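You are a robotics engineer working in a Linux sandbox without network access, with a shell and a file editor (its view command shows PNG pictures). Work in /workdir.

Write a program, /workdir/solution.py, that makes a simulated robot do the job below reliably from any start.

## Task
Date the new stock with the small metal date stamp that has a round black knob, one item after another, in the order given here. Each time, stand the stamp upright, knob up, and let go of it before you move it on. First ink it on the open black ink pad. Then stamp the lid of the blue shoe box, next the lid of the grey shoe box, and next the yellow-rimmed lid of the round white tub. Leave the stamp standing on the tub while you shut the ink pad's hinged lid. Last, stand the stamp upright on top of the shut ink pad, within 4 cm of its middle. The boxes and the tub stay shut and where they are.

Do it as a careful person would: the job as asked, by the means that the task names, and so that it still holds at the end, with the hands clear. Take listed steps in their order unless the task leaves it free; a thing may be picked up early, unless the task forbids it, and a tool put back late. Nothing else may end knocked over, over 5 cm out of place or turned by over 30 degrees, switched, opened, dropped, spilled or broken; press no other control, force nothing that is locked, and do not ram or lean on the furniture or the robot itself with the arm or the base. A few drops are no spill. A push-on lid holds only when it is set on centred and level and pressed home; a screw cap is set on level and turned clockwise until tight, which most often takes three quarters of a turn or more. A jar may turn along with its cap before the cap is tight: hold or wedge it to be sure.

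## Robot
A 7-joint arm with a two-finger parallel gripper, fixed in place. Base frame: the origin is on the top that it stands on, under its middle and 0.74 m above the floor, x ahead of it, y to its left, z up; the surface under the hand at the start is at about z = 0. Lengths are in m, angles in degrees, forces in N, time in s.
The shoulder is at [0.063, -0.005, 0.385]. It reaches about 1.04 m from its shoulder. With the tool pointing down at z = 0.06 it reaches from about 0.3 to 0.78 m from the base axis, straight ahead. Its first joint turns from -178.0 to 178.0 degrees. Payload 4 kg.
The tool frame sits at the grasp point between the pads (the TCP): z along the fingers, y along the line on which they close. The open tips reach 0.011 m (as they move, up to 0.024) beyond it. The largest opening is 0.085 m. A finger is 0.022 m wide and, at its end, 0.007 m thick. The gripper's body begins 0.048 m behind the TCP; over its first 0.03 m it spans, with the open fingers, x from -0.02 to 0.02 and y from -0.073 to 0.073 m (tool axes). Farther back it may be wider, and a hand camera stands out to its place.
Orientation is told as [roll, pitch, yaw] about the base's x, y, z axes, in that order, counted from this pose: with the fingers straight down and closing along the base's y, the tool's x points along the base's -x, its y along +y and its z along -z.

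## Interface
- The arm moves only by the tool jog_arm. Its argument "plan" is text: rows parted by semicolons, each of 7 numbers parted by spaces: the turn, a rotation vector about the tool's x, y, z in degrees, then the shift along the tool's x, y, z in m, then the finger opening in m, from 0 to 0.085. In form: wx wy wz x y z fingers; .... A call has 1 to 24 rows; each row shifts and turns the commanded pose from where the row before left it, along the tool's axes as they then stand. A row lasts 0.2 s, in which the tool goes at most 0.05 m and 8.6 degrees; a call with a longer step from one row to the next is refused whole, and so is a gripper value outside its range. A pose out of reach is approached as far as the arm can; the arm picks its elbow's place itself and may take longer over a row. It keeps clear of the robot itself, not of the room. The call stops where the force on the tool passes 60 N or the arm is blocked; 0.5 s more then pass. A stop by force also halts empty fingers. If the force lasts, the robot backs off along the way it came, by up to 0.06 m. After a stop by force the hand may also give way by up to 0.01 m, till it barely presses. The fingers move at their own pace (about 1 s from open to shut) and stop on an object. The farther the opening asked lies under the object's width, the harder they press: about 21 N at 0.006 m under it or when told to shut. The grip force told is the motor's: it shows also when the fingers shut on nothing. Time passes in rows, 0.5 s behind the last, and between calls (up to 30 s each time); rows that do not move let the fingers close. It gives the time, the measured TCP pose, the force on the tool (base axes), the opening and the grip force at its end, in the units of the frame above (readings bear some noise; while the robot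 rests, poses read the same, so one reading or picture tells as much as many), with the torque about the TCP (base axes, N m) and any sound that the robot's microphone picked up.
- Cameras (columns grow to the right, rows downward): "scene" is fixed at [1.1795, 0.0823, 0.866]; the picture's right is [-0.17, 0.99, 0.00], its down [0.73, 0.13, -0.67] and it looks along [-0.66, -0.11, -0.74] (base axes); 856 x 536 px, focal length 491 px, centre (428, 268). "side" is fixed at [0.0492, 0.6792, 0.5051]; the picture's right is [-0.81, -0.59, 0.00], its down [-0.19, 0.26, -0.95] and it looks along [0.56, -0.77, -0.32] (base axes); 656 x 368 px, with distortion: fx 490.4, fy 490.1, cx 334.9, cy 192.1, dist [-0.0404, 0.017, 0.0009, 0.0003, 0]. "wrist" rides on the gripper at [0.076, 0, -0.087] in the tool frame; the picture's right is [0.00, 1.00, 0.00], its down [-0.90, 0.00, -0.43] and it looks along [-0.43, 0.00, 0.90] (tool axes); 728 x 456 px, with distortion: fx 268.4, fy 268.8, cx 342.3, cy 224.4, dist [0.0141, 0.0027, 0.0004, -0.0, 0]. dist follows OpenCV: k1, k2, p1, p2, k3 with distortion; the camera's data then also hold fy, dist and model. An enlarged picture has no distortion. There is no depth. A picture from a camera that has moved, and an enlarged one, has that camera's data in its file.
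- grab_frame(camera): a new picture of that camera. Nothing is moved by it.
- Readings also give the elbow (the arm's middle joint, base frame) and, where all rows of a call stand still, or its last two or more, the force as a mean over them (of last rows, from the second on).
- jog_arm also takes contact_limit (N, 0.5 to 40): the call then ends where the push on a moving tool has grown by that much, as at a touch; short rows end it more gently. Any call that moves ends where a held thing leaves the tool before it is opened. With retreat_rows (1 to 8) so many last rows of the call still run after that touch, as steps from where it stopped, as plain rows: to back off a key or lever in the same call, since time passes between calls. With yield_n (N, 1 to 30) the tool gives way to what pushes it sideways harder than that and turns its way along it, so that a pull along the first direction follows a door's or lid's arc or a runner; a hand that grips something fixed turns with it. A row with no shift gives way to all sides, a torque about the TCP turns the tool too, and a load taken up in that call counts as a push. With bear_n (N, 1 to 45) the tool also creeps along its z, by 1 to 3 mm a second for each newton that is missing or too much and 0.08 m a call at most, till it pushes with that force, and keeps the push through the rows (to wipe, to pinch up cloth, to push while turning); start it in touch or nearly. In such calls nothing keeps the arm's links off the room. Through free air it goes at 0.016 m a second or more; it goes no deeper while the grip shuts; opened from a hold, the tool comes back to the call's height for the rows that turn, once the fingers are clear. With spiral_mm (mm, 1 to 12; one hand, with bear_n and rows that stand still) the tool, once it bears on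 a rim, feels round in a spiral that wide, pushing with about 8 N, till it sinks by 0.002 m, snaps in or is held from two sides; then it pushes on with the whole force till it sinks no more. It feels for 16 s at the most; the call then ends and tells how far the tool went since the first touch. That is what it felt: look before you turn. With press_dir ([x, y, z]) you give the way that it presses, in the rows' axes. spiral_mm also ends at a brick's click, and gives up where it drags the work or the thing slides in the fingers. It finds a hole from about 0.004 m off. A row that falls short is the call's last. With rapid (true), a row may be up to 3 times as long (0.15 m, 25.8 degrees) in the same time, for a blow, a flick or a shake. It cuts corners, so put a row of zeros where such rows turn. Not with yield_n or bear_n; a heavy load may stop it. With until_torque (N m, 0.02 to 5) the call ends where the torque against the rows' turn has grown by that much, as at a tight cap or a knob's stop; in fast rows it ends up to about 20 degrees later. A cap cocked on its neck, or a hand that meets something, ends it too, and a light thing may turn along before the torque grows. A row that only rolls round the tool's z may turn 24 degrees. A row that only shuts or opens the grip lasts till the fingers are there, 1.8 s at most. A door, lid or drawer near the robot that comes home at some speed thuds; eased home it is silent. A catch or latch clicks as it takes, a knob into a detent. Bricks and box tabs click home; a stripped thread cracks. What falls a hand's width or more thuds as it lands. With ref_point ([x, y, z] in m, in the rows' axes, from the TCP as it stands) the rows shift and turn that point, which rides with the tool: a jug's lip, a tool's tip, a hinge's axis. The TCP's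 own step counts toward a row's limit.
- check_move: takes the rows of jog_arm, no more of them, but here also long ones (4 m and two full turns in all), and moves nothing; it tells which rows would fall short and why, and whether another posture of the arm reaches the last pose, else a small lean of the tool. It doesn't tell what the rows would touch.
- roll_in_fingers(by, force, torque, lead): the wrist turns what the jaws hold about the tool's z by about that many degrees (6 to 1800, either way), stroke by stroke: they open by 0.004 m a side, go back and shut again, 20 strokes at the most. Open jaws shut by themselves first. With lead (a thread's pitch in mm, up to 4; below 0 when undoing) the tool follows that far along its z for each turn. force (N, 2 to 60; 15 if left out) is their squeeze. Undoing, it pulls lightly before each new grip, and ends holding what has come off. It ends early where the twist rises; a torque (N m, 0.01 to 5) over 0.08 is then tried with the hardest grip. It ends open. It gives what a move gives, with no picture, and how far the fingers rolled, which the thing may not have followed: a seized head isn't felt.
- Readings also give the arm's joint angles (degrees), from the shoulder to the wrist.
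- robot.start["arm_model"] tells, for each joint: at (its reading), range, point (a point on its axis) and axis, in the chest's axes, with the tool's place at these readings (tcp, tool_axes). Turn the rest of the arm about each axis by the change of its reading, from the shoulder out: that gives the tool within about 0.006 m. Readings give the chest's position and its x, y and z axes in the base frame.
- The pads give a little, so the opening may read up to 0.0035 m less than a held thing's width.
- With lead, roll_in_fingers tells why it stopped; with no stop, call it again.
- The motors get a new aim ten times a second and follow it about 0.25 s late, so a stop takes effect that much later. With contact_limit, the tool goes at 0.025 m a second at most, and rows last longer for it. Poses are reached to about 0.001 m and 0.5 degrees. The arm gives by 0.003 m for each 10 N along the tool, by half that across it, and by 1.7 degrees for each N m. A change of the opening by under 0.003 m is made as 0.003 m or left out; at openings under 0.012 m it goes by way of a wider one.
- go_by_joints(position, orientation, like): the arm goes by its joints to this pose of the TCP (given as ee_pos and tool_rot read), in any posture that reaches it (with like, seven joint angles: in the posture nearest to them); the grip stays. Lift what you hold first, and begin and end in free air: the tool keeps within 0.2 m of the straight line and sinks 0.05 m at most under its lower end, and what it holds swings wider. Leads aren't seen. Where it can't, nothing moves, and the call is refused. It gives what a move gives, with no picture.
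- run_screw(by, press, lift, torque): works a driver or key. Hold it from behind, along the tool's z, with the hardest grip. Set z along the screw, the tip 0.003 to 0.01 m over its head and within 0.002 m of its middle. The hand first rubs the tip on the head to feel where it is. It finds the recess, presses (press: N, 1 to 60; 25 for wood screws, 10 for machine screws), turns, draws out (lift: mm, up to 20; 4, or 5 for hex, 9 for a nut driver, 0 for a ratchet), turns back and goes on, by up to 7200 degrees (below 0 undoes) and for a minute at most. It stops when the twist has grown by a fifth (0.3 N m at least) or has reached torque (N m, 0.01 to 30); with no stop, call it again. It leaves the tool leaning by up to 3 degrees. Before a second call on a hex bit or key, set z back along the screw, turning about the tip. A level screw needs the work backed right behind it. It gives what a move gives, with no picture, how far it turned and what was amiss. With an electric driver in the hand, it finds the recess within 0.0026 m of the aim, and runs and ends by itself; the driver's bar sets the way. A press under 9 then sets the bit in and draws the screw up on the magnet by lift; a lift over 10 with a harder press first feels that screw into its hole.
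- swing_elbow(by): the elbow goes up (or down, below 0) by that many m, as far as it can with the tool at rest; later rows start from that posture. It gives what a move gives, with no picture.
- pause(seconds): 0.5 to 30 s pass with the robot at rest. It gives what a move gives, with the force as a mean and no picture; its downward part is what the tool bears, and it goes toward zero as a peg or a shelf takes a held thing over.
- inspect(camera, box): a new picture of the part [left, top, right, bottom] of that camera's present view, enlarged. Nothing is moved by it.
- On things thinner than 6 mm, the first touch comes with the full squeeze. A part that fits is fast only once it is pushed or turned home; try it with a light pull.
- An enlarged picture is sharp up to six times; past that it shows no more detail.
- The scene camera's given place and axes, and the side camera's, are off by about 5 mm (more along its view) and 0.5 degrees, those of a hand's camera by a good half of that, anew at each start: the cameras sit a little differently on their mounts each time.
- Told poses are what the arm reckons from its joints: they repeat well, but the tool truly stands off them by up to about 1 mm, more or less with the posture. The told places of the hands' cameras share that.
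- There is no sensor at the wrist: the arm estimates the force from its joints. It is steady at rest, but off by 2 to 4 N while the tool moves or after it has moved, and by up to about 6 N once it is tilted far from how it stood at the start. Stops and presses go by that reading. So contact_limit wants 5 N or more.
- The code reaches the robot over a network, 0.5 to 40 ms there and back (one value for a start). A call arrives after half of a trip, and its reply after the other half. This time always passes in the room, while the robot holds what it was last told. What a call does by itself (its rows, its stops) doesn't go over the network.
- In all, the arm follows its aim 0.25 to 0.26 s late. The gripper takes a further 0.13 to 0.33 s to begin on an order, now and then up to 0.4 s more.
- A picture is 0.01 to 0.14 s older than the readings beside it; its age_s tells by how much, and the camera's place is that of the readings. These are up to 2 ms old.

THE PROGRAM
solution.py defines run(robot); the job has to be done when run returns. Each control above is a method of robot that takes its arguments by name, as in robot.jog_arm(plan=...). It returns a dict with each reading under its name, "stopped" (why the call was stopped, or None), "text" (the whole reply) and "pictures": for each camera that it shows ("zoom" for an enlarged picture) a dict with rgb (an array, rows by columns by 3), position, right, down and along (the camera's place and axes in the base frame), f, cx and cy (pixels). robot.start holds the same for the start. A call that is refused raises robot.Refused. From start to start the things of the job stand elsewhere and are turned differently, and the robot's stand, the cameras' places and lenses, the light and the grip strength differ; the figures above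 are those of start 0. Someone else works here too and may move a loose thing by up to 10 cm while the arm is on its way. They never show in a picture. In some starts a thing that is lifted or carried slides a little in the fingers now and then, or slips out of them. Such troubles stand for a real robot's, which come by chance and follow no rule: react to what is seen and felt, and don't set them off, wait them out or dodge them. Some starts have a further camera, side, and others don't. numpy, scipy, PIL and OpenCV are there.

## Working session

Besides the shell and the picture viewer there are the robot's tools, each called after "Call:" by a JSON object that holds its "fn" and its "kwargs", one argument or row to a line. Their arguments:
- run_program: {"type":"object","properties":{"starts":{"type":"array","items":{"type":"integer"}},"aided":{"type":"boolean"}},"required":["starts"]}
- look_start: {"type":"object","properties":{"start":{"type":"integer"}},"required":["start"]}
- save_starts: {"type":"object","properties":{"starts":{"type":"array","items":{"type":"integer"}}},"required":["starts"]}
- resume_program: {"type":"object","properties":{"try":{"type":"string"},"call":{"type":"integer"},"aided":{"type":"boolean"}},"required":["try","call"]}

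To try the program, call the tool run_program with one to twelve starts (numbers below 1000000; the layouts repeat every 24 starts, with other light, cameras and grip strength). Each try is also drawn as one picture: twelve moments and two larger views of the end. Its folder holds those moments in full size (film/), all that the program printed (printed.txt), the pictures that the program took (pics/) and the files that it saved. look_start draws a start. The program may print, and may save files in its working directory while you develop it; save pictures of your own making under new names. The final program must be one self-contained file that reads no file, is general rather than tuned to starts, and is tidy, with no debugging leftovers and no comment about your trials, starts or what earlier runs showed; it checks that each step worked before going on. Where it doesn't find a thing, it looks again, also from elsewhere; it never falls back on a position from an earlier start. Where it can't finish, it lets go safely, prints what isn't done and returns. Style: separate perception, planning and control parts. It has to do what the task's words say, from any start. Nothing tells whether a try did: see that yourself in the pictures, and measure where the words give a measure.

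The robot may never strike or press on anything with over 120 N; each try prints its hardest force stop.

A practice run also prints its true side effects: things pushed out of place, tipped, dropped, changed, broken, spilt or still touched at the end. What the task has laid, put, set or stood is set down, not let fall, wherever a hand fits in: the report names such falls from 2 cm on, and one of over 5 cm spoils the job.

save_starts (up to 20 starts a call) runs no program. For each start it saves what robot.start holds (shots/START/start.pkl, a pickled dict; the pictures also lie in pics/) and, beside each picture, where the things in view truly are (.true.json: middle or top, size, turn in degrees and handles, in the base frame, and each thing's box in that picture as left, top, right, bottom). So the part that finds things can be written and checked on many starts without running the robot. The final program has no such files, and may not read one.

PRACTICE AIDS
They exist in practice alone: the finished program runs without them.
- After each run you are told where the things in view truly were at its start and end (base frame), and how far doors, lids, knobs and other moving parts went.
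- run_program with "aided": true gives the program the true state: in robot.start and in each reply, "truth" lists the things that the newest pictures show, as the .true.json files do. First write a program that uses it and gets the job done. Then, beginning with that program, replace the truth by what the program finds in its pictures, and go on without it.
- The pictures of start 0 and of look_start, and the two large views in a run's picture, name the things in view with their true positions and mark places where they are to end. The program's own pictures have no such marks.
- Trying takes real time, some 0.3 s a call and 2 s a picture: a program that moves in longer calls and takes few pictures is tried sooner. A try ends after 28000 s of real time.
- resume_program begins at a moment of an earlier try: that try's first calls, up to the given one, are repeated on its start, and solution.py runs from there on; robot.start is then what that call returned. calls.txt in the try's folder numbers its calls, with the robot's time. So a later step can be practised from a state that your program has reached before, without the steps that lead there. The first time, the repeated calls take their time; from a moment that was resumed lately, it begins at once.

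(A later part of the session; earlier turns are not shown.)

View /workdir/dev/sheet0.png

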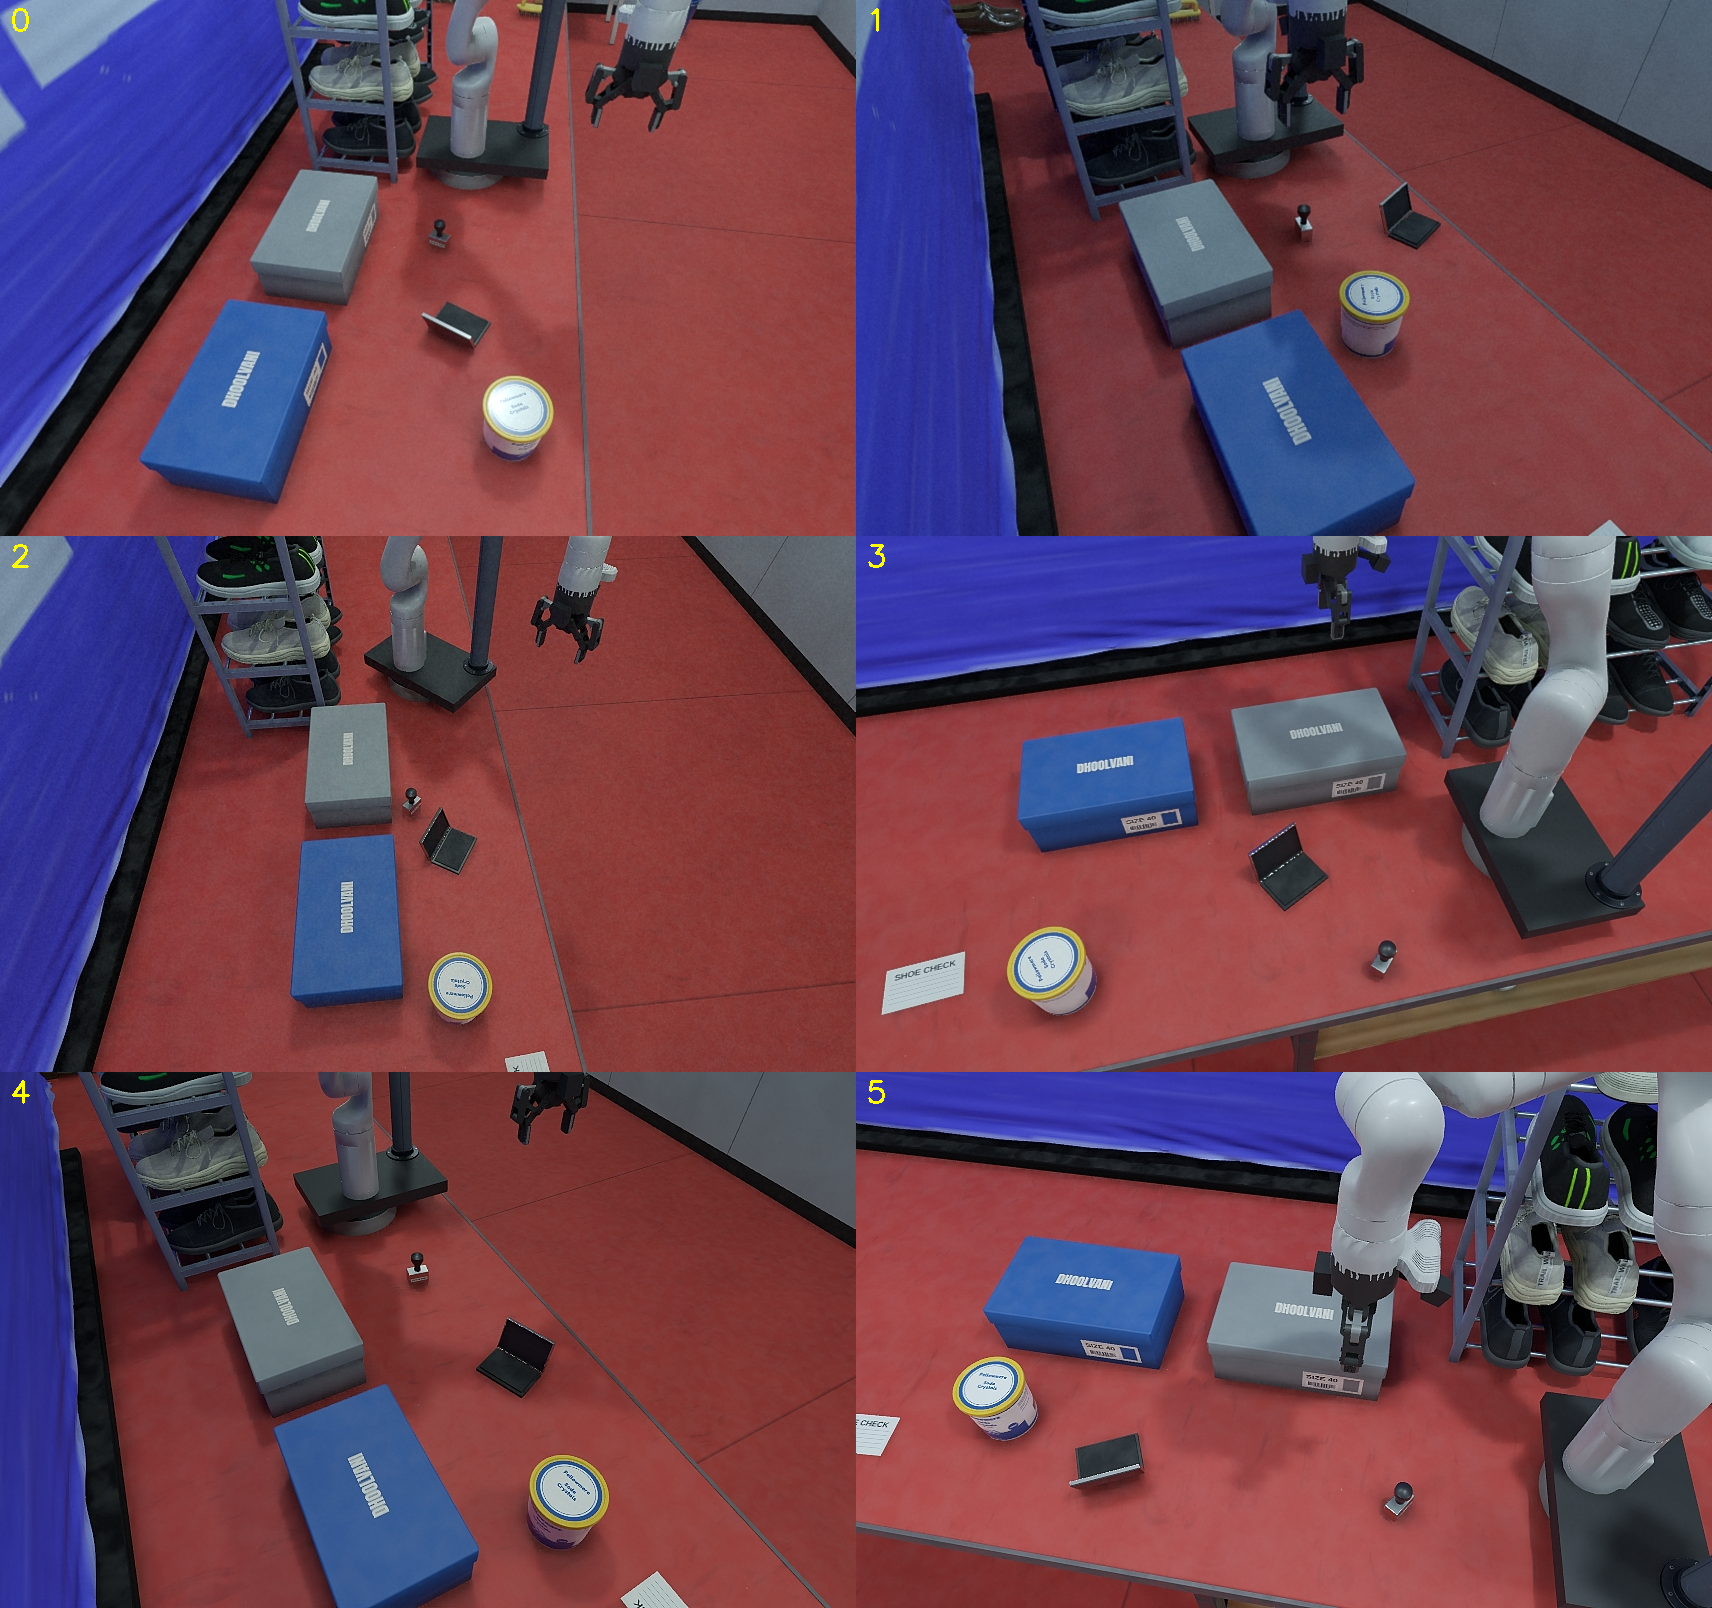

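View /workdir/dev/sheet1.png

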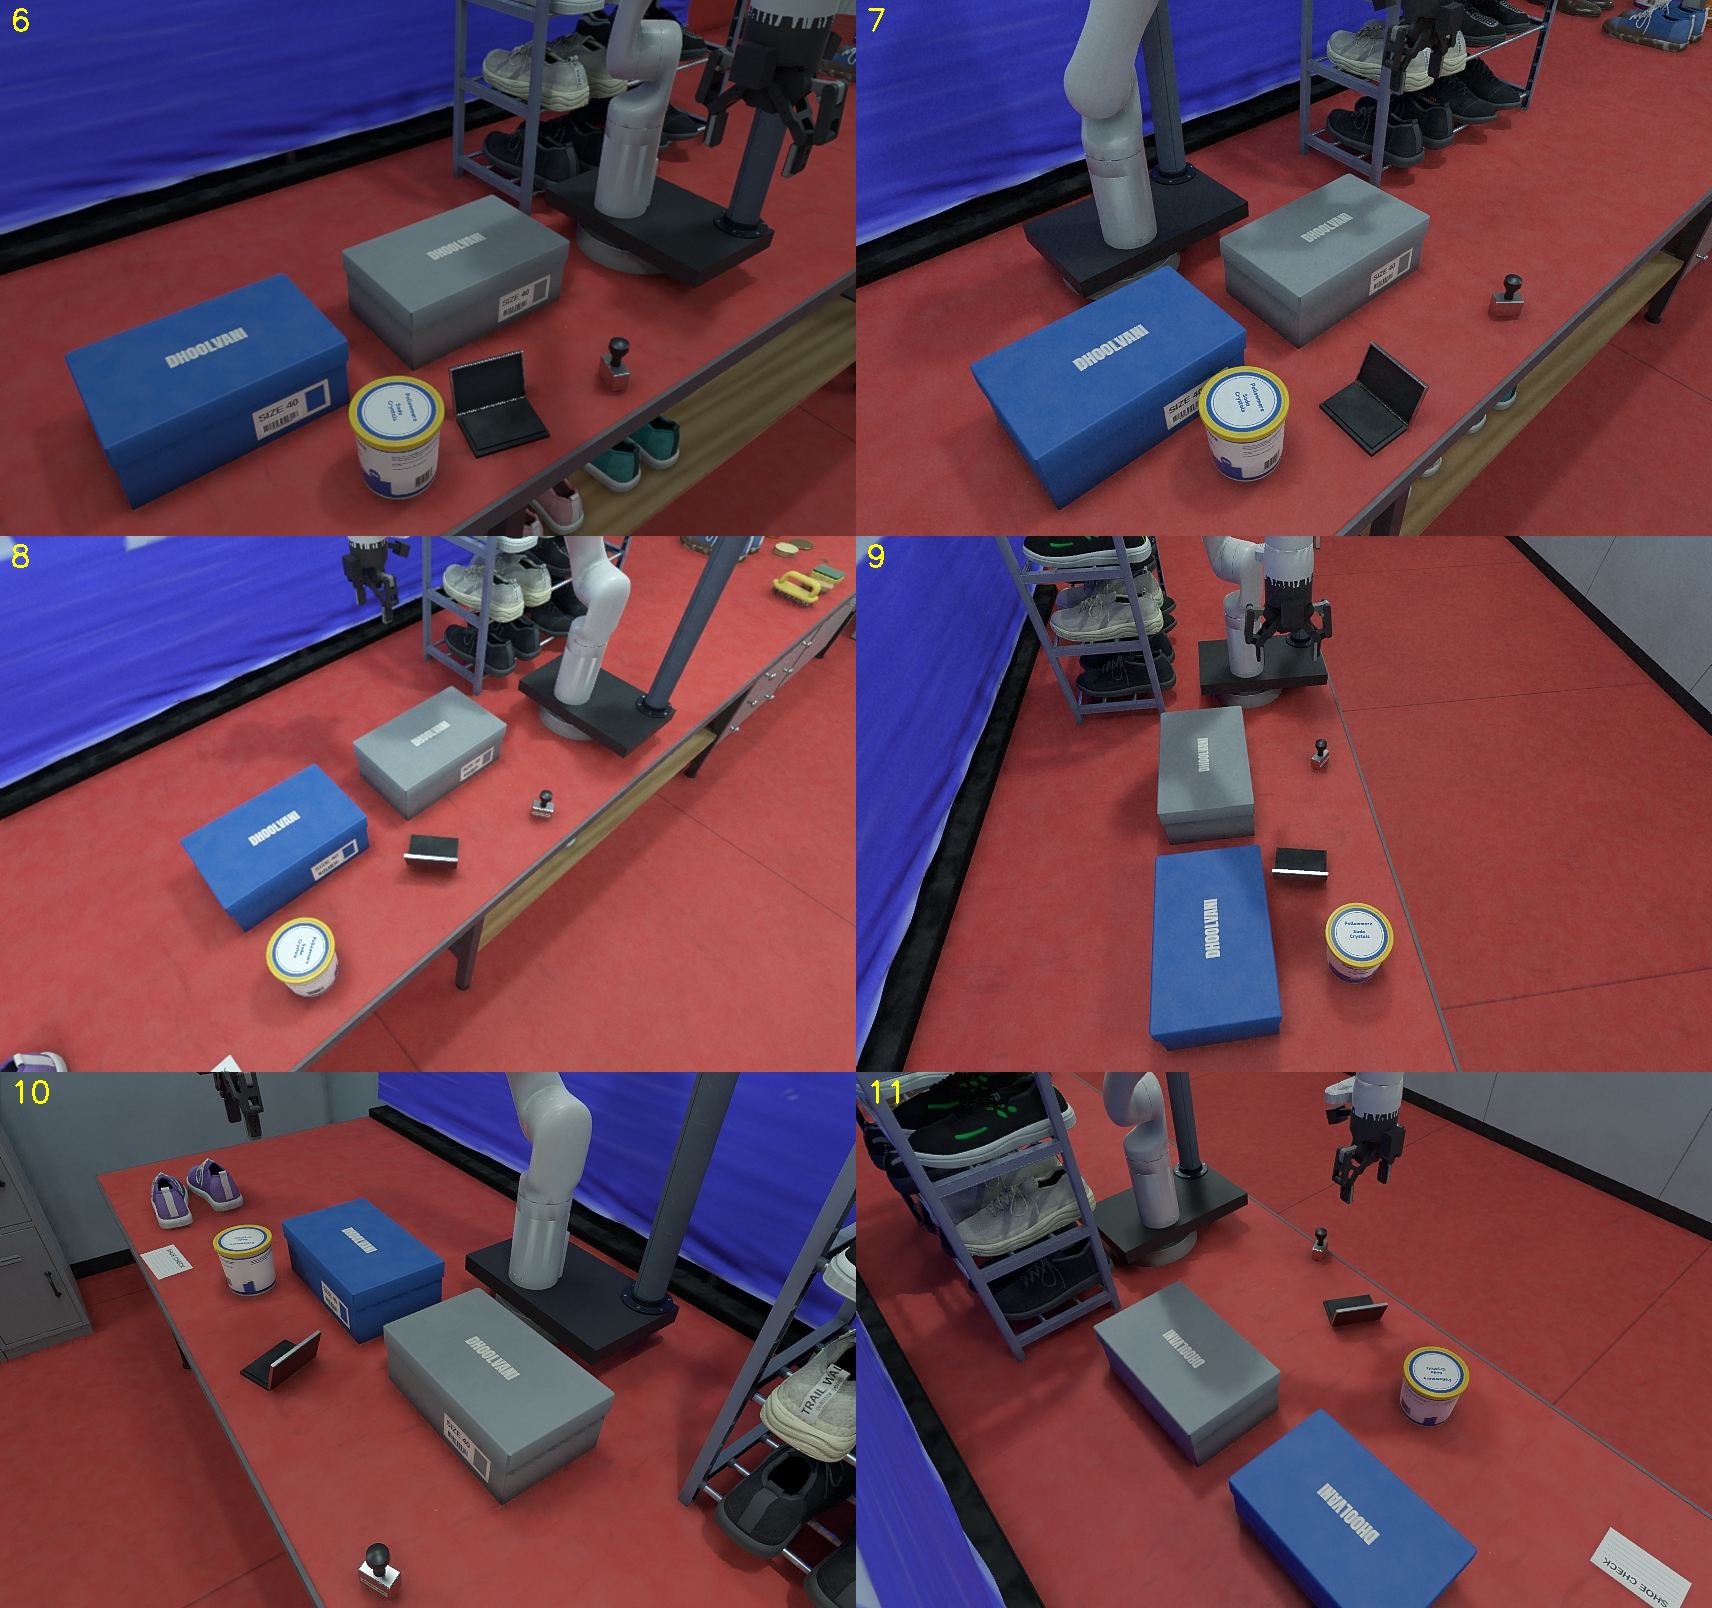

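View /workdir/dev/sheet2.png

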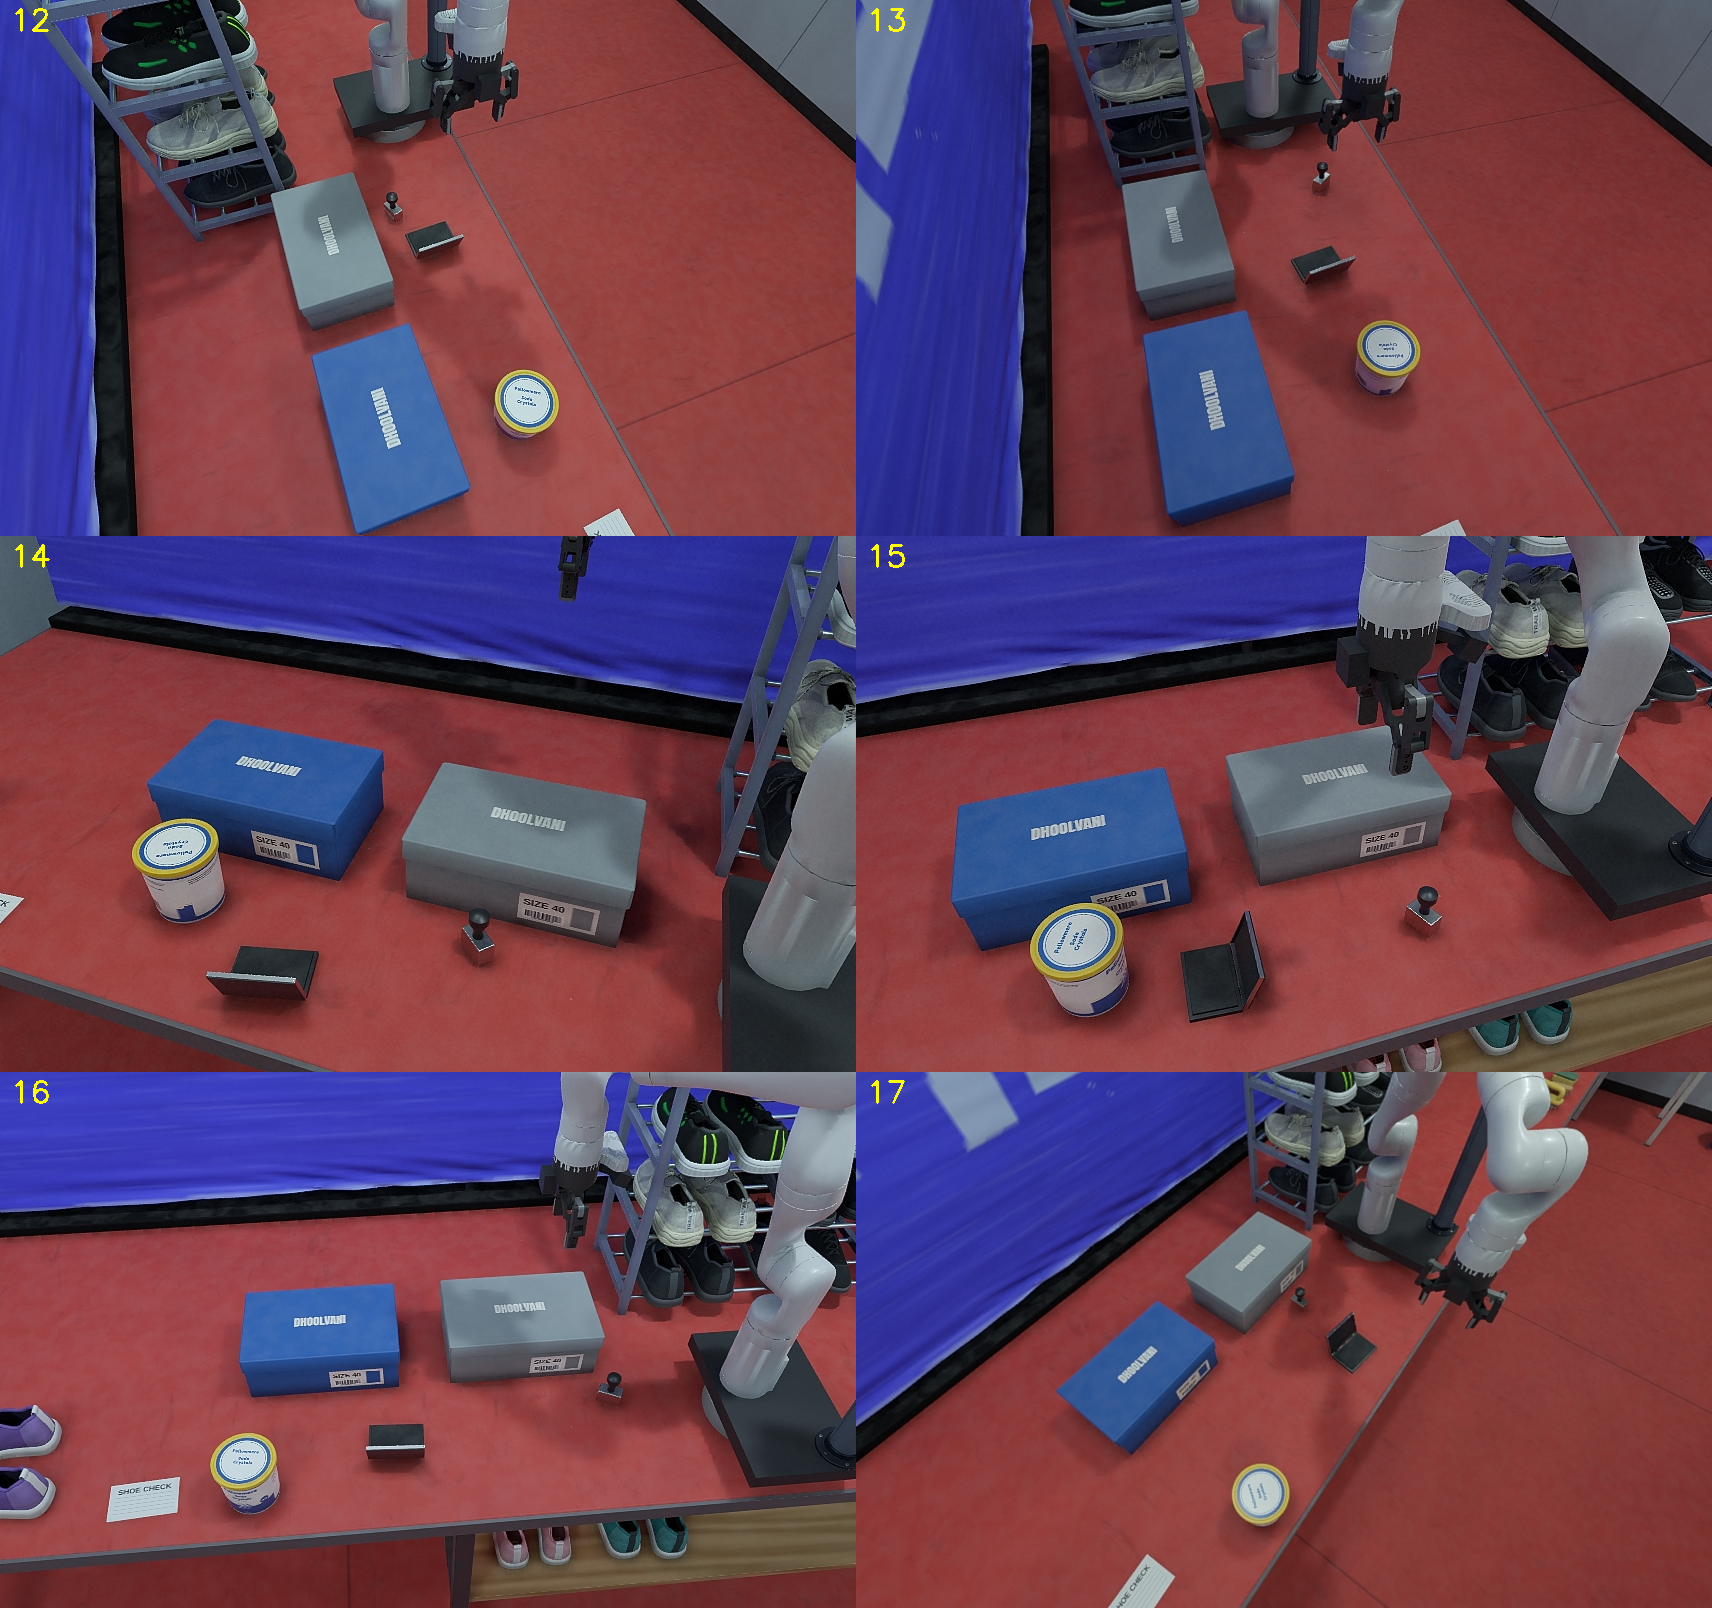

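```bash
cd /workdir; python3 -c "
import json,glob,numpy as np
for s in range(20):
    T={}
    for c in ['scene','wrist','side']:
        for t in json.load(open(f'shots/{s}/pics/000_{c}.true.json'))['things']:
            T.setdefault((t['name'],tuple(t['centre'])),[t,[]])[1].append(c[:2])
    print('--',s)
    for (n,c),(t,cs) in sorted(T.items()):
        if 'size' in t: print('  ',n,c,t['size'],t['yaw'],'r=%.2f'%np.hypot(*c[:2]),''.join(cs))
        else: print('  ',n,c,t['axis'],t['pivot'],t['now'],''.join(cs))
"
```

```text
-- 0
   box lid (0.4, -0.303, 0.102) [0.319, 0.199, 0.036] 180.0 r=0.50 scwrsi
   box lid (0.82, -0.303, 0.102) [0.319, 0.199, 0.036] 180.0 r=0.87 scwrsi
   date stamp (0.336, -0.033, 0.041) [0.048, 0.03, 0.081] 72.0 r=0.34 scwrsi
   ink pad (0.565, 0.048, 0.007) [0.11, 0.072, 0.013] -113.0 r=0.57 scwrsi
   ink pad lid (0.615, 0.027, 0.04) [0.38, 0.92, 0.0] [0.599, 0.034, 0.008] 110.1 scwrsi
   lid (0.792, 0.167, 0.106) [0.118, 0.118, 0.01] 119.0 r=0.81 scwrsi
-- 1
   box lid (0.4, -0.277, 0.102) [0.319, 0.199, 0.036] 180.0 r=0.49 scwrsi
   box lid (0.82, -0.277, 0.102) [0.319, 0.199, 0.036] 180.0 r=0.87 scwrsi
   date stamp (0.367, -0.021, 0.041) [0.048, 0.03, 0.081] 172.0 r=0.37 scwrsi
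   ink pad (0.459, 0.209, 0.007) [0.11, 0.072, 0.013] 116.0 r=0.50 scwrsi
   ink pad lid (0.41, 0.185, 0.04) [0.43, -0.9, 0.0] [0.426, 0.193, 0.008] 110.1 scwrsi
   lid (0.677, -0.047, 0.106) [0.118, 0.118, 0.01] 155.0 r=0.68 scwrsi
   shoe box (0.4, -0.277, 0.058) [0.311, 0.191, 0.116] 180.0 r=0.49 scwrsi
   soda crystals tub (0.677, -0.047, 0.054) [0.11, 0.11, 0.107] 155.0 r=0.68 scwrsi
-- 2
   box lid (0.432, 0.121, 0.102) [0.319, 0.199, 0.036] -135.0 r=0.45 scwrsi
   box lid (0.729, 0.418, 0.102) [0.319, 0.199, 0.036] -135.0 r=0.84 scwrsi
   date stamp (0.411, 0.31, 0.041) [0.048, 0.03, 0.081] -179.0 r=0.51 scwrsi
   ink pad (0.438, 0.469, 0.007) [0.11, 0.072, 0.013] -167.0 r=0.64 scwrsi
   ink pad lid (0.45, 0.416, 0.04) [0.97, 0.23, 0.0] [0.446, 0.433, 0.008] 110.1 scwrsi
   lid (0.702, 0.678, 0.106) [0.118, 0.118, 0.01] -57.0 r=0.98 scwrsi
-- 3
   box lid (0.35, -0.271, 0.102) [0.319, 0.199, 0.036] 180.0 r=0.44 scwrsi
   box lid (0.77, -0.271, 0.102) [0.319, 0.199, 0.036] 180.0 r=0.82 scwrsi
   date stamp (0.344, 0.186, 0.041) [0.048, 0.03, 0.081] 44.0 r=0.39 scwrsi
   green-striped trainer (-0.018, -0.33, 0.447) [0.274, 0.105, 0.083] -90.0 r=0.33 scwrsi
   ink pad (0.454, -0.007, 0.007) [0.11, 0.072, 0.013] -152.0 r=0.45 scwrsi
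   ink pad lid (0.479, -0.055, 0.04) [0.88, 0.47, 0.0] [0.471, -0.039, 0.008] 110.1 scwrsi
   knit trainer (-0.029, -0.345, 0.623) [0.266, 0.099, 0.078] -88.0 r=0.35 scwrsi
   lid (0.874, 0.107, 0.106) [0.118, 0.118, 0.01] -64.0 r=0.88 scwrsi
   mesh trainer (-0.029, -0.338, 0.101) [0.275, 0.099, 0.101] -89.0 r=0.34 scwrsi
   shoe box (0.35, -0.271, 0.058) [0.311, 0.191, 0.116] 180.0 r=0.44 scwrsi
   trail shoe (-0.019, -0.338, 0.278) [0.272, 0.103, 0.099] -89.0 r=0.34 scwrsi
-- 4
   box lid (0.4, -0.291, 0.102) [0.319, 0.199, 0.036] -180.0 r=0.49 scwrsi
   box lid (0.82, -0.291, 0.102) [0.319, 0.199, 0.036] -180.0 r=0.87 scwrsi
   date stamp (0.331, 0.026, 0.041) [0.048, 0.03, 0.081] 80.0 r=0.33 scwrsi
   ink pad (0.663, 0.068, 0.007) [0.11, 0.072, 0.013] 24.0 r=0.67 scwrsi
   ink pad lid (0.641, 0.118, 0.04) [-0.92, -0.4, 0.0] [0.648, 0.101, 0.008] 110.1 scwrsi
   lid (0.958, -0.027, 0.106) [0.118, 0.118, 0.01] 14.0 r=0.96 scwrsi
-- 5
   box lid (0.55, -0.22, 0.102) [0.319, 0.199, 0.036] 180.0 r=0.59 scwrsi
   box lid (0.97, -0.22, 0.102) [0.319, 0.199, 0.036] 180.0 r=0.99 scwrsi
   date stamp (0.346, 0.077, 0.041) [0.048, 0.03, 0.081] -125.0 r=0.35 scwrsi
   green-striped trainer (0.182, -0.331, 0.447) [0.274, 0.105, 0.083] -90.0 r=0.38 scwrsi
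   ink pad (0.846, 0.073, 0.007) [0.11, 0.072, 0.013] 26.0 r=0.85 scwrsi
   ink pad lid (0.822, 0.122, 0.04) [-0.9, -0.44, 0.0] [0.83, 0.105, 0.008] 110.1 scwrsi
   lid (1.053, 0.021, 0.106) [0.118, 0.118, 0.01] -178.0 r=1.05 scwrsi
   shoe box (0.55, -0.22, 0.058) [0.311, 0.191, 0.116] 180.0 r=0.59 scwrsi
-- 6
   box lid (0.4, -0.047, 0.102) [0.319, 0.199, 0.036] 180.0 r=0.40 scwrsi
   box lid (0.82, -0.047, 0.102) [0.319, 0.199, 0.036] 180.0 r=0.82 scwrsi
   date stamp (0.326, 0.24, 0.041) [0.048, 0.03, 0.081] -114.0 r=0.40 scwrsi
   ink pad (0.52, 0.215, 0.007) [0.11, 0.072, 0.013] 164.0 r=0.56 scwrsi
   ink pad lid (0.505, 0.162, 0.04) [0.96, -0.27, 0.0] [0.51, 0.18, 0.008] 110.1 scwrsi
   lid (0.673, 0.187, 0.106) [0.118, 0.118, 0.01] 69.0 r=0.70 scwrsi
-- 7
   box lid (0.294, -0.17, 0.102) [0.319, 0.199, 0.036] 90.0 r=0.34 scwrsi
   box lid (0.294, 0.25, 0.102) [0.319, 0.199, 0.036] 90.0 r=0.39 scwrsi
   date stamp (0.564, 0.419, 0.041) [0.048, 0.03, 0.081] -131.0 r=0.70 scwrsi
   green-striped trainer (0.069, 0.731, 0.446) [0.274, 0.105, 0.08] 179.0 r=0.73 scwrsi
   green-striped trainer (0.07, 0.618, 0.447) [0.274, 0.105, 0.083] 180.0 r=0.62 scwrsi
   ink pad (0.552, 0.07, 0.007) [0.11, 0.072, 0.013] -3.0 r=0.56 scwrsi
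   ink pad lid (0.555, 0.124, 0.04) [-1.0, 0.06, 0.0] [0.554, 0.106, 0.008] 110.1 scwrsi
   knit trainer (0.055, 0.628, 0.623) [0.266, 0.099, 0.078] -178.0 r=0.63 scwrsi
   lid (0.481, -0.089, 0.106) [0.118, 0.118, 0.01] -23.0 r=0.49 scwrsi
   mesh trainer (0.062, 0.629, 0.101) [0.275, 0.099, 0.101] -179.0 r=0.63 scwrsi
   shoe box (0.294, 0.25, 0.058) [0.311, 0.191, 0.116] 90.0 r=0.39 scwrsi
   trail shoe (0.06, 0.731, 0.277) [0.272, 0.103, 0.099] 179.0 r=0.73 scwrsi
   trail shoe (0.062, 0.619, 0.278) [0.272, 0.103, 0.099] -179.0 r=0.62 scwrsi
-- 8
   box lid (0.45, -0.116, 0.102) [0.319, 0.199, 0.036] 180.0 r=0.46 scwrsi
   box lid (0.87, -0.116, 0.102) [0.319, 0.199, 0.036] 180.0 r=0.88 scwrsi
   date stamp (0.353, 0.17, 0.041) [0.048, 0.03, 0.081] 125.0 r=0.39 scwrsi
   green-striped trainer (0.082, -0.331, 0.447) [0.274, 0.105, 0.083] -90.0 r=0.34 scwrsi
   ink pad (0.613, 0.08, 0.007) [0.11, 0.072, 0.013] -47.0 r=0.62 scwrsi
   ink pad lid (0.653, 0.117, 0.04) [-0.69, 0.73, 0.0] [0.64, 0.105, 0.008] 110.1 scwrsi
   lid (0.964, 0.131, 0.106) [0.118, 0.118, 0.01] 42.0 r=0.97 scwrsi
   shoe box (0.45, -0.116, 0.058) [0.311, 0.191, 0.116] 180.0 r=0.46 scwrsi
   trail shoe (0.081, -0.338, 0.278) [0.272, 0.103, 0.099] -89.0 r=0.35 scwrsi
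-- 9
   box lid (0.4, -0.128, 0.102) [0.319, 0.199, 0.036] 180.0 r=0.42 scwrsi
   box lid (0.82, -0.128, 0.102) [0.319, 0.199, 0.036] 180.0 r=0.83 scwrsi
   date stamp (0.356, 0.154, 0.041) [0.048, 0.03, 0.081] 137.0 r=0.39 scwrsi
   ink pad (0.645, 0.058, 0.007) [0.11, 0.072, 0.013] -102.0 r=0.65 scwrsi
   ink pad lid (0.698, 0.046, 0.04) [0.21, 0.98, 0.0] [0.681, 0.05, 0.008] 110.1 scwrsi
   lid (0.862, 0.121, 0.106) [0.118, 0.118, 0.01] 81.0 r=0.87 scwrsi
   shoe box (0.4, -0.128, 0.058) [0.311, 0.191, 0.116] 180.0 r=0.42 scwrsi
-- 10
   box lid (0.283, -0.27, 0.102) [0.319, 0.199, 0.036] 90.0 r=0.39 scwrsi
   box lid (0.283, 0.15, 0.102) [0.319, 0.199, 0.036] 90.0 r=0.32 scwrsi
   date stamp (0.578, 0.309, 0.041) [0.048, 0.03, 0.081] 115.0 r=0.66 scwrsi
   ink pad (0.528, -0.146, 0.007) [0.11, 0.072, 0.013] 21.0 r=0.55 scwrsi
   ink pad lid (0.509, -0.095, 0.04) [-0.94, -0.35, 0.0] [0.515, -0.112, 0.008] 110.1 scwrsi
   lid (0.47, -0.42, 0.106) [0.118, 0.118, 0.01] -25.0 r=0.63 scwrsi
   shoe box (0.283, -0.27, 0.058) [0.311, 0.191, 0.116] 90.0 r=0.39 scwrsi
   soda crystals tub (0.47, -0.42, 0.054) [0.11, 0.11, 0.107] -25.0 r=0.63 scwrsi
-- 11
   box lid (0.45, -0.198, 0.102) [0.319, 0.199, 0.036] 180.0 r=0.49 scwrsi
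   box lid (0.87, -0.198, 0.102) [0.319, 0.199, 0.036] 180.0 r=0.89 scwrsi
   date stamp (0.328, 0.272, 0.041) [0.048, 0.03, 0.081] -64.0 r=0.43 scwrsi
   ink pad (0.511, 0.193, 0.007) [0.11, 0.072, 0.013] -120.0 r=0.55 scwrsi
   ink pad lid (0.558, 0.166, 0.04) [0.5, 0.87, 0.0] [0.543, 0.175, 0.008] 110.1 scwrsi
   lid (0.786, 0.116, 0.106) [0.118, 0.118, 0.01] -135.0 r=0.79 scwrsi
   soda crystals tub (0.786, 0.116, 0.054) [0.11, 0.11, 0.107] -135.0 r=0.79 scwrsi
-- 12
   box lid (0.441, -0.27, 0.102) [0.319, 0.199, 0.036] 180.0 r=0.52 scwrsi
   box lid (0.861, -0.27, 0.102) [0.319, 0.199, 0.036] 180.0 r=0.90 scwrsi
   date stamp (0.351, -0.098, 0.041) [0.048, 0.03, 0.081] 19.0 r=0.36 scwrsi
   ink pad (0.455, -0.035, 0.007) [0.11, 0.072, 0.013] -88.0 r=0.46 scwrsi
   ink pad lid (0.509, -0.033, 0.04) [-0.04, 1.0, 0.0] [0.491, -0.034, 0.008] 110.1 scwrsi
   lid (0.918, -0.018, 0.106) [0.118, 0.118, 0.01] 59.0 r=0.92 scwrsi
-- 13
   box lid (0.45, -0.302, 0.102) [0.319, 0.199, 0.036] 180.0 r=0.54 scwrsi
   box lid (0.87, -0.302, 0.102) [0.319, 0.199, 0.036] 180.0 r=0.92 scwrsi
   date stamp (0.308, 0.095, 0.041) [0.048, 0.03, 0.081] -53.0 r=0.32 scwrsi
   ink pad (0.558, 0.002, 0.007) [0.11, 0.072, 0.013] -83.0 r=0.56 scwrsi
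   ink pad lid (0.612, 0.009, 0.04) [-0.13, 0.99, 0.0] [0.594, 0.006, 0.008] 110.1 scwrsi
   lid (0.858, 0.031, 0.106) [0.118, 0.118, 0.01] -104.0 r=0.86 scwrsi
   soda crystals tub (0.858, 0.031, 0.054) [0.11, 0.11, 0.107] -104.0 r=0.86 scwrsi
-- 14
   box lid (0.4, -0.139, 0.102) [0.319, 0.199, 0.036] 180.0 r=0.42 scwrsi
   box lid (0.82, -0.139, 0.102) [0.319, 0.199, 0.036] 180.0 r=0.83 scwrsi
   date stamp (0.427, 0.024, 0.041) [0.048, 0.03, 0.081] -45.0 r=0.43 scwrsi
   green-striped trainer (0.032, -0.331, 0.447) [0.274, 0.105, 0.083] -90.0 r=0.33 scwrsi
   ink pad (0.679, 0.143, 0.007) [0.11, 0.072, 0.013] 13.0 r=0.69 scwrsi
   ink pad lid (0.667, 0.196, 0.04) [-0.97, -0.23, 0.0] [0.671, 0.178, 0.008] 110.1 scwrsi
   lid (0.86, 0.06, 0.106) [0.118, 0.118, 0.01] 30.0 r=0.86 scwrsi
   shoe box (0.4, -0.139, 0.058) [0.311, 0.191, 0.116] 180.0 r=0.42 scwrsi
   trail shoe (0.031, -0.338, 0.278) [0.272, 0.103, 0.099] -89.0 r=0.34 scwrsi
-- 15
   box lid (0.4, -0.136, 0.102) [0.319, 0.199, 0.036] 180.0 r=0.42 scwrsi
   box lid (0.82, -0.136, 0.102) [0.319, 0.199, 0.036] 180.0 r=0.83 scwrsi
   date stamp (0.344, 0.103, 0.041) [0.048, 0.03, 0.081] -66.0 r=0.36 scwrsi
   ink pad (0.667, 0.107, 0.007) [0.11, 0.072, 0.013] 86.0 r=0.68 scwrsi
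   ink pad lid (0.613, 0.111, 0.04) [-0.07, -1.0, 0.0] [0.631, 0.109, 0.008] 110.1 scwrsi
   lid (0.824, 0.064, 0.106) [0.118, 0.118, 0.01] -115.0 r=0.83 scwrsi
   shoe box (0.4, -0.136, 0.058) [0.311, 0.191, 0.116] 180.0 r=0.42 scwrsi
-- 16
   box lid (0.468, -0.22, 0.102) [0.319, 0.199, 0.036] 180.0 r=0.52 scwrsi
   box lid (0.888, -0.22, 0.102) [0.319, 0.199, 0.036] 180.0 r=0.91 scwrsi
   date stamp (0.3, -0.05, 0.041) [0.048, 0.03, 0.081] -26.0 r=0.30 scwrsi
   green-striped trainer (0.132, -0.381, 0.447) [0.274, 0.105, 0.083] -90.0 r=0.40 scwrsi
   ink pad (0.747, 0.012, 0.007) [0.11, 0.072, 0.013] -3.0 r=0.75 scwrsi
   ink pad lid (0.75, 0.066, 0.04) [-1.0, 0.06, 0.0] [0.749, 0.048, 0.008] 110.1 scwrsi
   knit trainer (0.121, -0.395, 0.623) [0.266, 0.099, 0.078] -88.0 r=0.41 scwrsi
   lid (1.023, 0.101, 0.106) [0.118, 0.118, 0.01] 171.0 r=1.03 scwrsi
   shoe box (0.468, -0.22, 0.058) [0.311, 0.191, 0.116] 180.0 r=0.52 scwrsi
   trail shoe (0.131, -0.388, 0.278) [0.272, 0.103, 0.099] -89.0 r=0.41 scwrsi
-- 17
   box lid (0.4, -0.197, 0.102) [0.319, 0.199, 0.036] 180.0 r=0.45 scwrsi
   box lid (0.82, -0.197, 0.102) [0.319, 0.199, 0.036] 180.0 r=0.84 scwrsi
   date stamp (0.384, -0.036, 0.041) [0.048, 0.03, 0.081] -93.0 r=0.39 scwrsi
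   ink pad (0.419, 0.175, 0.007) [0.11, 0.072, 0.013] 173.0 r=0.45 scwrsi
   ink pad lid (0.412, 0.121, 0.04) [0.99, -0.13, 0.0] [0.414, 0.139, 0.008] 110.1 scwrsi
   lid (0.873, 0.212, 0.106) [0.118, 0.118, 0.01] -123.0 r=0.90 scwrsi
-- 18
   box lid (0.406, -0.22, 0.102) [0.319, 0.199, 0.036] 180.0 r=0.46 scwrsi
   box lid (0.826, -0.22, 0.102) [0.319, 0.199, 0.036] 180.0 r=0.85 scwrsi
   date stamp (0.521, 0.188, 0.041) [0.048, 0.03, 0.081] -86.0 r=0.55 scwrsi
   ink pad (0.552, 0.084, 0.007) [0.11, 0.072, 0.013] 162.0 r=0.56 scwrsi
   ink pad lid (0.535, 0.032, 0.04) [0.95, -0.31, 0.0] [0.541, 0.049, 0.008] 110.1 scwrsi
   lid (0.816, 0.005, 0.106) [0.118, 0.118, 0.01] -87.0 r=0.82 scwrsi
-- 19
   box lid (0.4, -0.175, 0.102) [0.319, 0.199, 0.036] 180.0 r=0.44 scwrsi
   box lid (0.82, -0.175, 0.102) [0.319, 0.199, 0.036] 180.0 r=0.84 scwrsi
   date stamp (0.407, 0.165, 0.041) [0.048, 0.03, 0.081] -111.0 r=0.44 scwrsi
   ink pad (0.559, 0.024, 0.007) [0.11, 0.072, 0.013] 118.0 r=0.56 scwrsi
   ink pad lid (0.511, -0.002, 0.04) [0.46, -0.89, 0.0] [0.527, 0.007, 0.008] 110.1 scwrsi
   lid (0.939, 0.041, 0.106) [0.118, 0.118, 0.01] -7.0 r=0.94 scwrsi
   shoe box (0.4, -0.175, 0.058) [0.311, 0.191, 0.116] 180.0 r=0.44 scwrsi
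   shoe box (0.82, -0.175, 0.058) [0.311, 0.191, 0.116] 180.0 r=0.84 scwrsi
```

```bash
cd /workdir; cat > dev/base.py <<'EOF'
import numpy as np, cv2, pickle, time
from scipy.spatial.transform import Rotation as Rot
R0=np.diag([-1.,1,-1])
def rot_of(r): return Rot.from_euler('xyz',r['tool_rot'],degrees=True).as_matrix()@R0
def toolR(yaw,tilt=0.,flip=False):
    R=Rot.from_euler('ZY',[yaw,-tilt],degrees=True).as_matrix()@R0
    return R@np.diag([-1,-1,1]) if flip else R
def project(c,P):
    P=np.atleast_2d(P)-c['position']
    z=P@c['along']; x=P@c['right']/z; y=P@c['down']/z
    if 'dist' in c:
        k1,k2,p1,p2,k3=c['dist']; r2=x*x+y*y; s=1+k1*r2+k2*r2*r2+k3*r2**3
        x,y=x*s+2*p1*x*y+p2*(r2+2*x*x),y*s+p1*(r2+2*y*y)+2*p2*x*y
    return np.c_[c['cx']+c['f']*x,c['cy']+c.get('fy',c['f'])*y]
class Arm:
    def __init__(s,robot):
        s.robot=robot; s.r=robot.start; s.g=0.085
    @property
    def p(s): return np.array(s.r['ee_pos'])
    @property
    def R(s): return rot_of(s.r)
    def rows(s,p,R,g,step=0.045,p0=None,R0_=None):
        p0=s.p if p0 is None else p0; Ra=s.R if R0_ is None else R0_
        w=Rot.from_matrix(Ra.T@R).as_rotvec(degrees=True)
        n=int(max(1,np.ceil(np.linalg.norm(p-p0)/step),np.ceil(np.linalg.norm(w)/8)))
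        out=[];Rc=Ra
        for i in range(n):
            d=Rc.T@(p-p0)/n
            out.append([*(w/n),*d,g]); Rc=Rc@Rot.from_rotvec(w/n,degrees=True).as_matrix()
        return out
    def jog(s,rows,**k):
        for i in range(0,len(rows),24):
            s.r=s.robot.jog_arm(plan='; '.join(' '.join('%.5f'%v for v in r) for r in rows[i:i+24]),**k)
            if s.r['stopped']: break
        return s.r
    def go(s,p,R=None,g=None,step=0.045,**k):
        if g is not None: s.g=g
        R=s.R if R is None else R
        return s.jog(s.rows(np.array(p,float),R,s.g,step),**k)
    def grip(s,g):
        s.g=g; return s.jog([[0,0,0,0,0,0,g]])
def zoom(robot,cam,c,P,half):
    u=project(c,P)[0]; d=(np.array(P)-c['position'])@c['along']; h=c['f']*half/d
    H,W=c['rgb'].shape[:2]
    box=[int(max(0,u[0]-h)),int(max(0,u[1]-h)),int(min(W,u[0]+h)),int(min(H,u[1]+h))]
    return robot.inspect(camera=cam,box=box)
def thing(r,name):
    return [t for t in r['truth'] if t['name']==name]
EOF
cat dev/base.py > solution.py; cat >> solution.py <<'EOF'
def run(robot):
    a=Arm(robot); S=robot.start
    print(type(S['truth']), S['truth'] if not isinstance(S['truth'],list) else S['truth'][:2])
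    st=np.array(thing(S,'date stamp')[0]['centre']); pad=np.array(thing(S,'ink pad')[0]['centre'])
    for cam in ['scene','side']:
        r=zoom(robot,cam,S['pictures'][cam],st,0.06); print(r['text'],r.keys(),{k:(v if k!='rgb' else v.shape) for k,v in r['pictures']['zoom'].items()})
        r=zoom(robot,cam,S['pictures'][cam],pad+[0,0,.03],0.09)
    r=zoom(robot,'scene',S['pictures']['scene'],a.p+[0,0,.05],0.15)
    r=a.go(st+[0.0,0,0.16],toolR(0)); print(r['text'],list(r['pictures']))
    r=robot.grab_frame(camera='wrist'); print(r['text'])
    r=zoom(robot,'wrist',r['pictures']['wrist'],st,0.06)
    print({k:(v if k!='rgb' else v.shape) for k,v in r['pictures']['zoom'].items()})
    r=zoom(robot,'side',S['pictures']['side'],a.p+[0,0,.05],0.2)
    r=zoom(robot,'scene',S['pictures']['scene'],a.p+[0,0,.08],0.2)
    r=a.go(st+[0.0,0,0.027],toolR(0)); print(r['text'])
    r=a.grip(0); print(r['text'])
    r=robot.grab_frame(camera='wrist')
    r=zoom(robot,'side',S['pictures']['side'],a.p,0.08)
    r=a.go(st+[0.0,0,0.12],toolR(0)); print(r['text'])
    r=zoom(robot,'side',S['pictures']['side'],a.p,0.08)
    r=a.go(st+[0.0,0,0.12],toolR(0,30)); print(r['text'])
    r=zoom(robot,'side',S['pictures']['side'],a.p,0.08); print(thing(r,'date stamp'))
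    r=a.go(st+[0.0,0,0.12],toolR(0,0)); print(r['text'])
    r=a.go(st+[0.0,0,0.04],toolR(0,0)); print(r['text'])
    r=a.go(st+[0.0,0,0.01],toolR(0,0),contact_limit=6,step=0.004); print(r['text'])
    r=a.jog([[0,0,0,0,0,0,0]]); print(r['text'])
    r=a.grip(0.085); print(r['text'])
    r=a.go(st+[0.0,0,0.16],toolR(0)); print(r['text'])
    r=a.go(pad+[0.0,0,0.16],toolR(0)); print(r['text'])
    r=robot.grab_frame(camera='wrist')
    r=zoom(robot,'wrist',r['pictures']['wrist'],pad+[0,0,.03],0.1)
    for p,t in [([1.05,0,.18],70),([1.05,0,.18],60),([0.9,0,.18],20)]:
        w=Rot.from_matrix(a.R.T@toolR(0,t)).as_rotvec(degrees=True); d=a.R.T@(p-a.p)
        r=robot.check_move(plan=' '.join('%.4f'%v for v in [*w,*d,0.085])); print(r)
EOF
```

```text
(no output)
```

Call:
{"fn": "run_program", "kwargs": {
  "starts": [0],
  "aided": true
}}

```text
start 0: the program ran to its end; ended at 16 s after 30 calls; force stops 0; side effects: none; picture: runs/002_start0/film.png
truly, at the start (base frame, m): date stamp middle [0.336, -0.033, 0.041], turned 72.0 degrees; ink pad middle [0.565, 0.048, 0.007], turned -113.0 degrees; box lid middle [0.82, -0.303, 0.102], turned 180.0 degrees; box lid middle [0.4, -0.303, 0.102], turned 180.0 degrees; lid middle [0.792, 0.167, 0.106], turned 119.0 degrees; ink pad lid middle [0.615, 0.027, 0.04], turned to 110.1 degrees (shut 0.0, open 180.0)
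truly, at the end (base frame, m): date stamp middle [0.335, -0.032, 0.041], turned 72.0 degrees; ink pad middle [0.565, 0.048, 0.007], turned -113.0 degrees; box lid middle [0.82, -0.303, 0.102], turned 180.0 degrees; box lid middle [0.4, -0.303, 0.102], turned 180.0 degrees; lid middle [0.792, 0.167, 0.106], turned 119.0 degrees; ink pad lid middle [0.615, 0.027, 0.04], turned to 110.1 degrees (shut 0.0, open 180.0); soda crystals tub middle [0.792, 0.167, 0.054], turned 119.0 degrees; shoe box middle [0.4, -0.303, 0.058], turned 180.0 degrees
truly, parts that move: ink pad lid turns from 0 (shut) to 180 (open) degrees: 110.1 at the start, 110.1 to 110.1 on the way, 110.1 at the end
size': [0.11, 0.072, 0.013], 'yaw': -113.0, 'tilt': 0, 'foot_top_z': [0.0, 0.013]}, {'name': 'box lid', 'centre': [0.82, -0.303, 0.102], 'size': [0.319, 0.199, 0.036], 'yaw': 180.0, 'tilt': 0, 'foot_top_z': [0.084, 0.12]}, {'name': 'box lid', 'centre': [0.4, -0.303, 0.102], 'size': [0.319, 0.199, 0.036], 'yaw': 180.0, 'tilt': 0, 'foot_top_z': [0.084, 0.12]}, {'name': 'lid', 'centre': [0.792, 0.167, 0.106], 'size': [0.118, 0.118, 0.01], 'yaw': 119.0, 'tilt': 0, 'foot_top_z': [0.102, 0.111]}, {'name': 'ink pad lid', 'centre': [0.615, 0.027, 0.04], 'moves': 'turns', 'axis': [0.38, 0.92, 0.0], 'pivot': [0.599, 0.034, 0.008], 'now': 110.1, 'shut_open': [0.0, 180.0]}, {'name': 'soda crystals tub', 'centre': [0.792, 0.167, 0.054], 'size': [0.11, 0.11, 0.107], 'yaw': 119.0, 'tilt': 0, 'foot_top_z': [0.0, 0.107]}, {'name': 'shoe box', 'centre': [0.4, -0.303, 0.058], 'size': [0.311, 0.191, 0.116], 'yaw': 180.0, 'tilt': 0, 'foot_top_z': [0.0, 0.116]}], 'pictures': {}}
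{'stopped': None, 'text': 'would fall short: row 1 (row 1: joint 7 at its end (1 is at the shoulder); short by 0.009 m and 1.0 degrees; another posture of the arm reaches the last pose)', 'would fall short': 'row 1 (row 1: joint 7 at its end (1 is at the shoulder); short by 0.009 m and 1.0 degrees; another posture of the arm reaches the last pose)', 'truth': [{'name': 'date stamp', 'centre': [0.335, -0.032, 0.041], 'size': [0.048, 0.03, 0.081], 'yaw': 72.0, 'tilt': 0, 'foot_top_z': [0.0, 0.081]}, {'name': 'ink pad', 'centre': [0.565, 0.048, 0.007], 'size': [0.11, 0.072, 0.013], 'yaw': -113.0, 'tilt': 0, 'foot_top_z': [0.0, 0.013]}, {'name': 'box lid', 'centre': [0.82, -0.303, 0.102], 'size': [0.319, 0.199, 0.036], 'yaw': 180.0, 'tilt': 0, 'foot_top_z': [0.084, 0.12]}, {'name': 'box lid', 'centre': [0.4, -0.303, 0.102], 'size': [0.319, 0.199, 0.036], 'yaw': 180.0, 'tilt': 0, 'foot_top_z': [0.084, 0.12]}, {'name': 'lid', 'centre': [0.792, 0.167, 0.106], 'size': [0.118, 0.118, 0.01], 'yaw': 119.0, 'tilt': 0, 'foot_top_z': [0.102, 0.111]}, {'name': 'ink pad lid', 'centre': [0.615, 0.027, 0.04], 'moves': 'turns', 'axis': [0.38, 0.92, 0.0], 'pivot': [0.599, 0.034, 0.008], 'now': 110.1, 'shut_open': [0.0, 180.0]}, {'name': 'soda crystals tub', 'centre': [0.792, 0.167, 0.054], 'size': [0.11, 0.11, 0.107], 'yaw': 119.0, 'tilt': 0, 'foot_top_z': [0.0, 0.107]}, {'name': 'shoe box', 'centre': [0.4, -0.303, 0.058], 'size': [0.311, 0.191, 0.116], 'yaw': 180.0, 'tilt': 0, 'foot_top_z': [0.0, 0.116]}], 'pictures': {}}
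```

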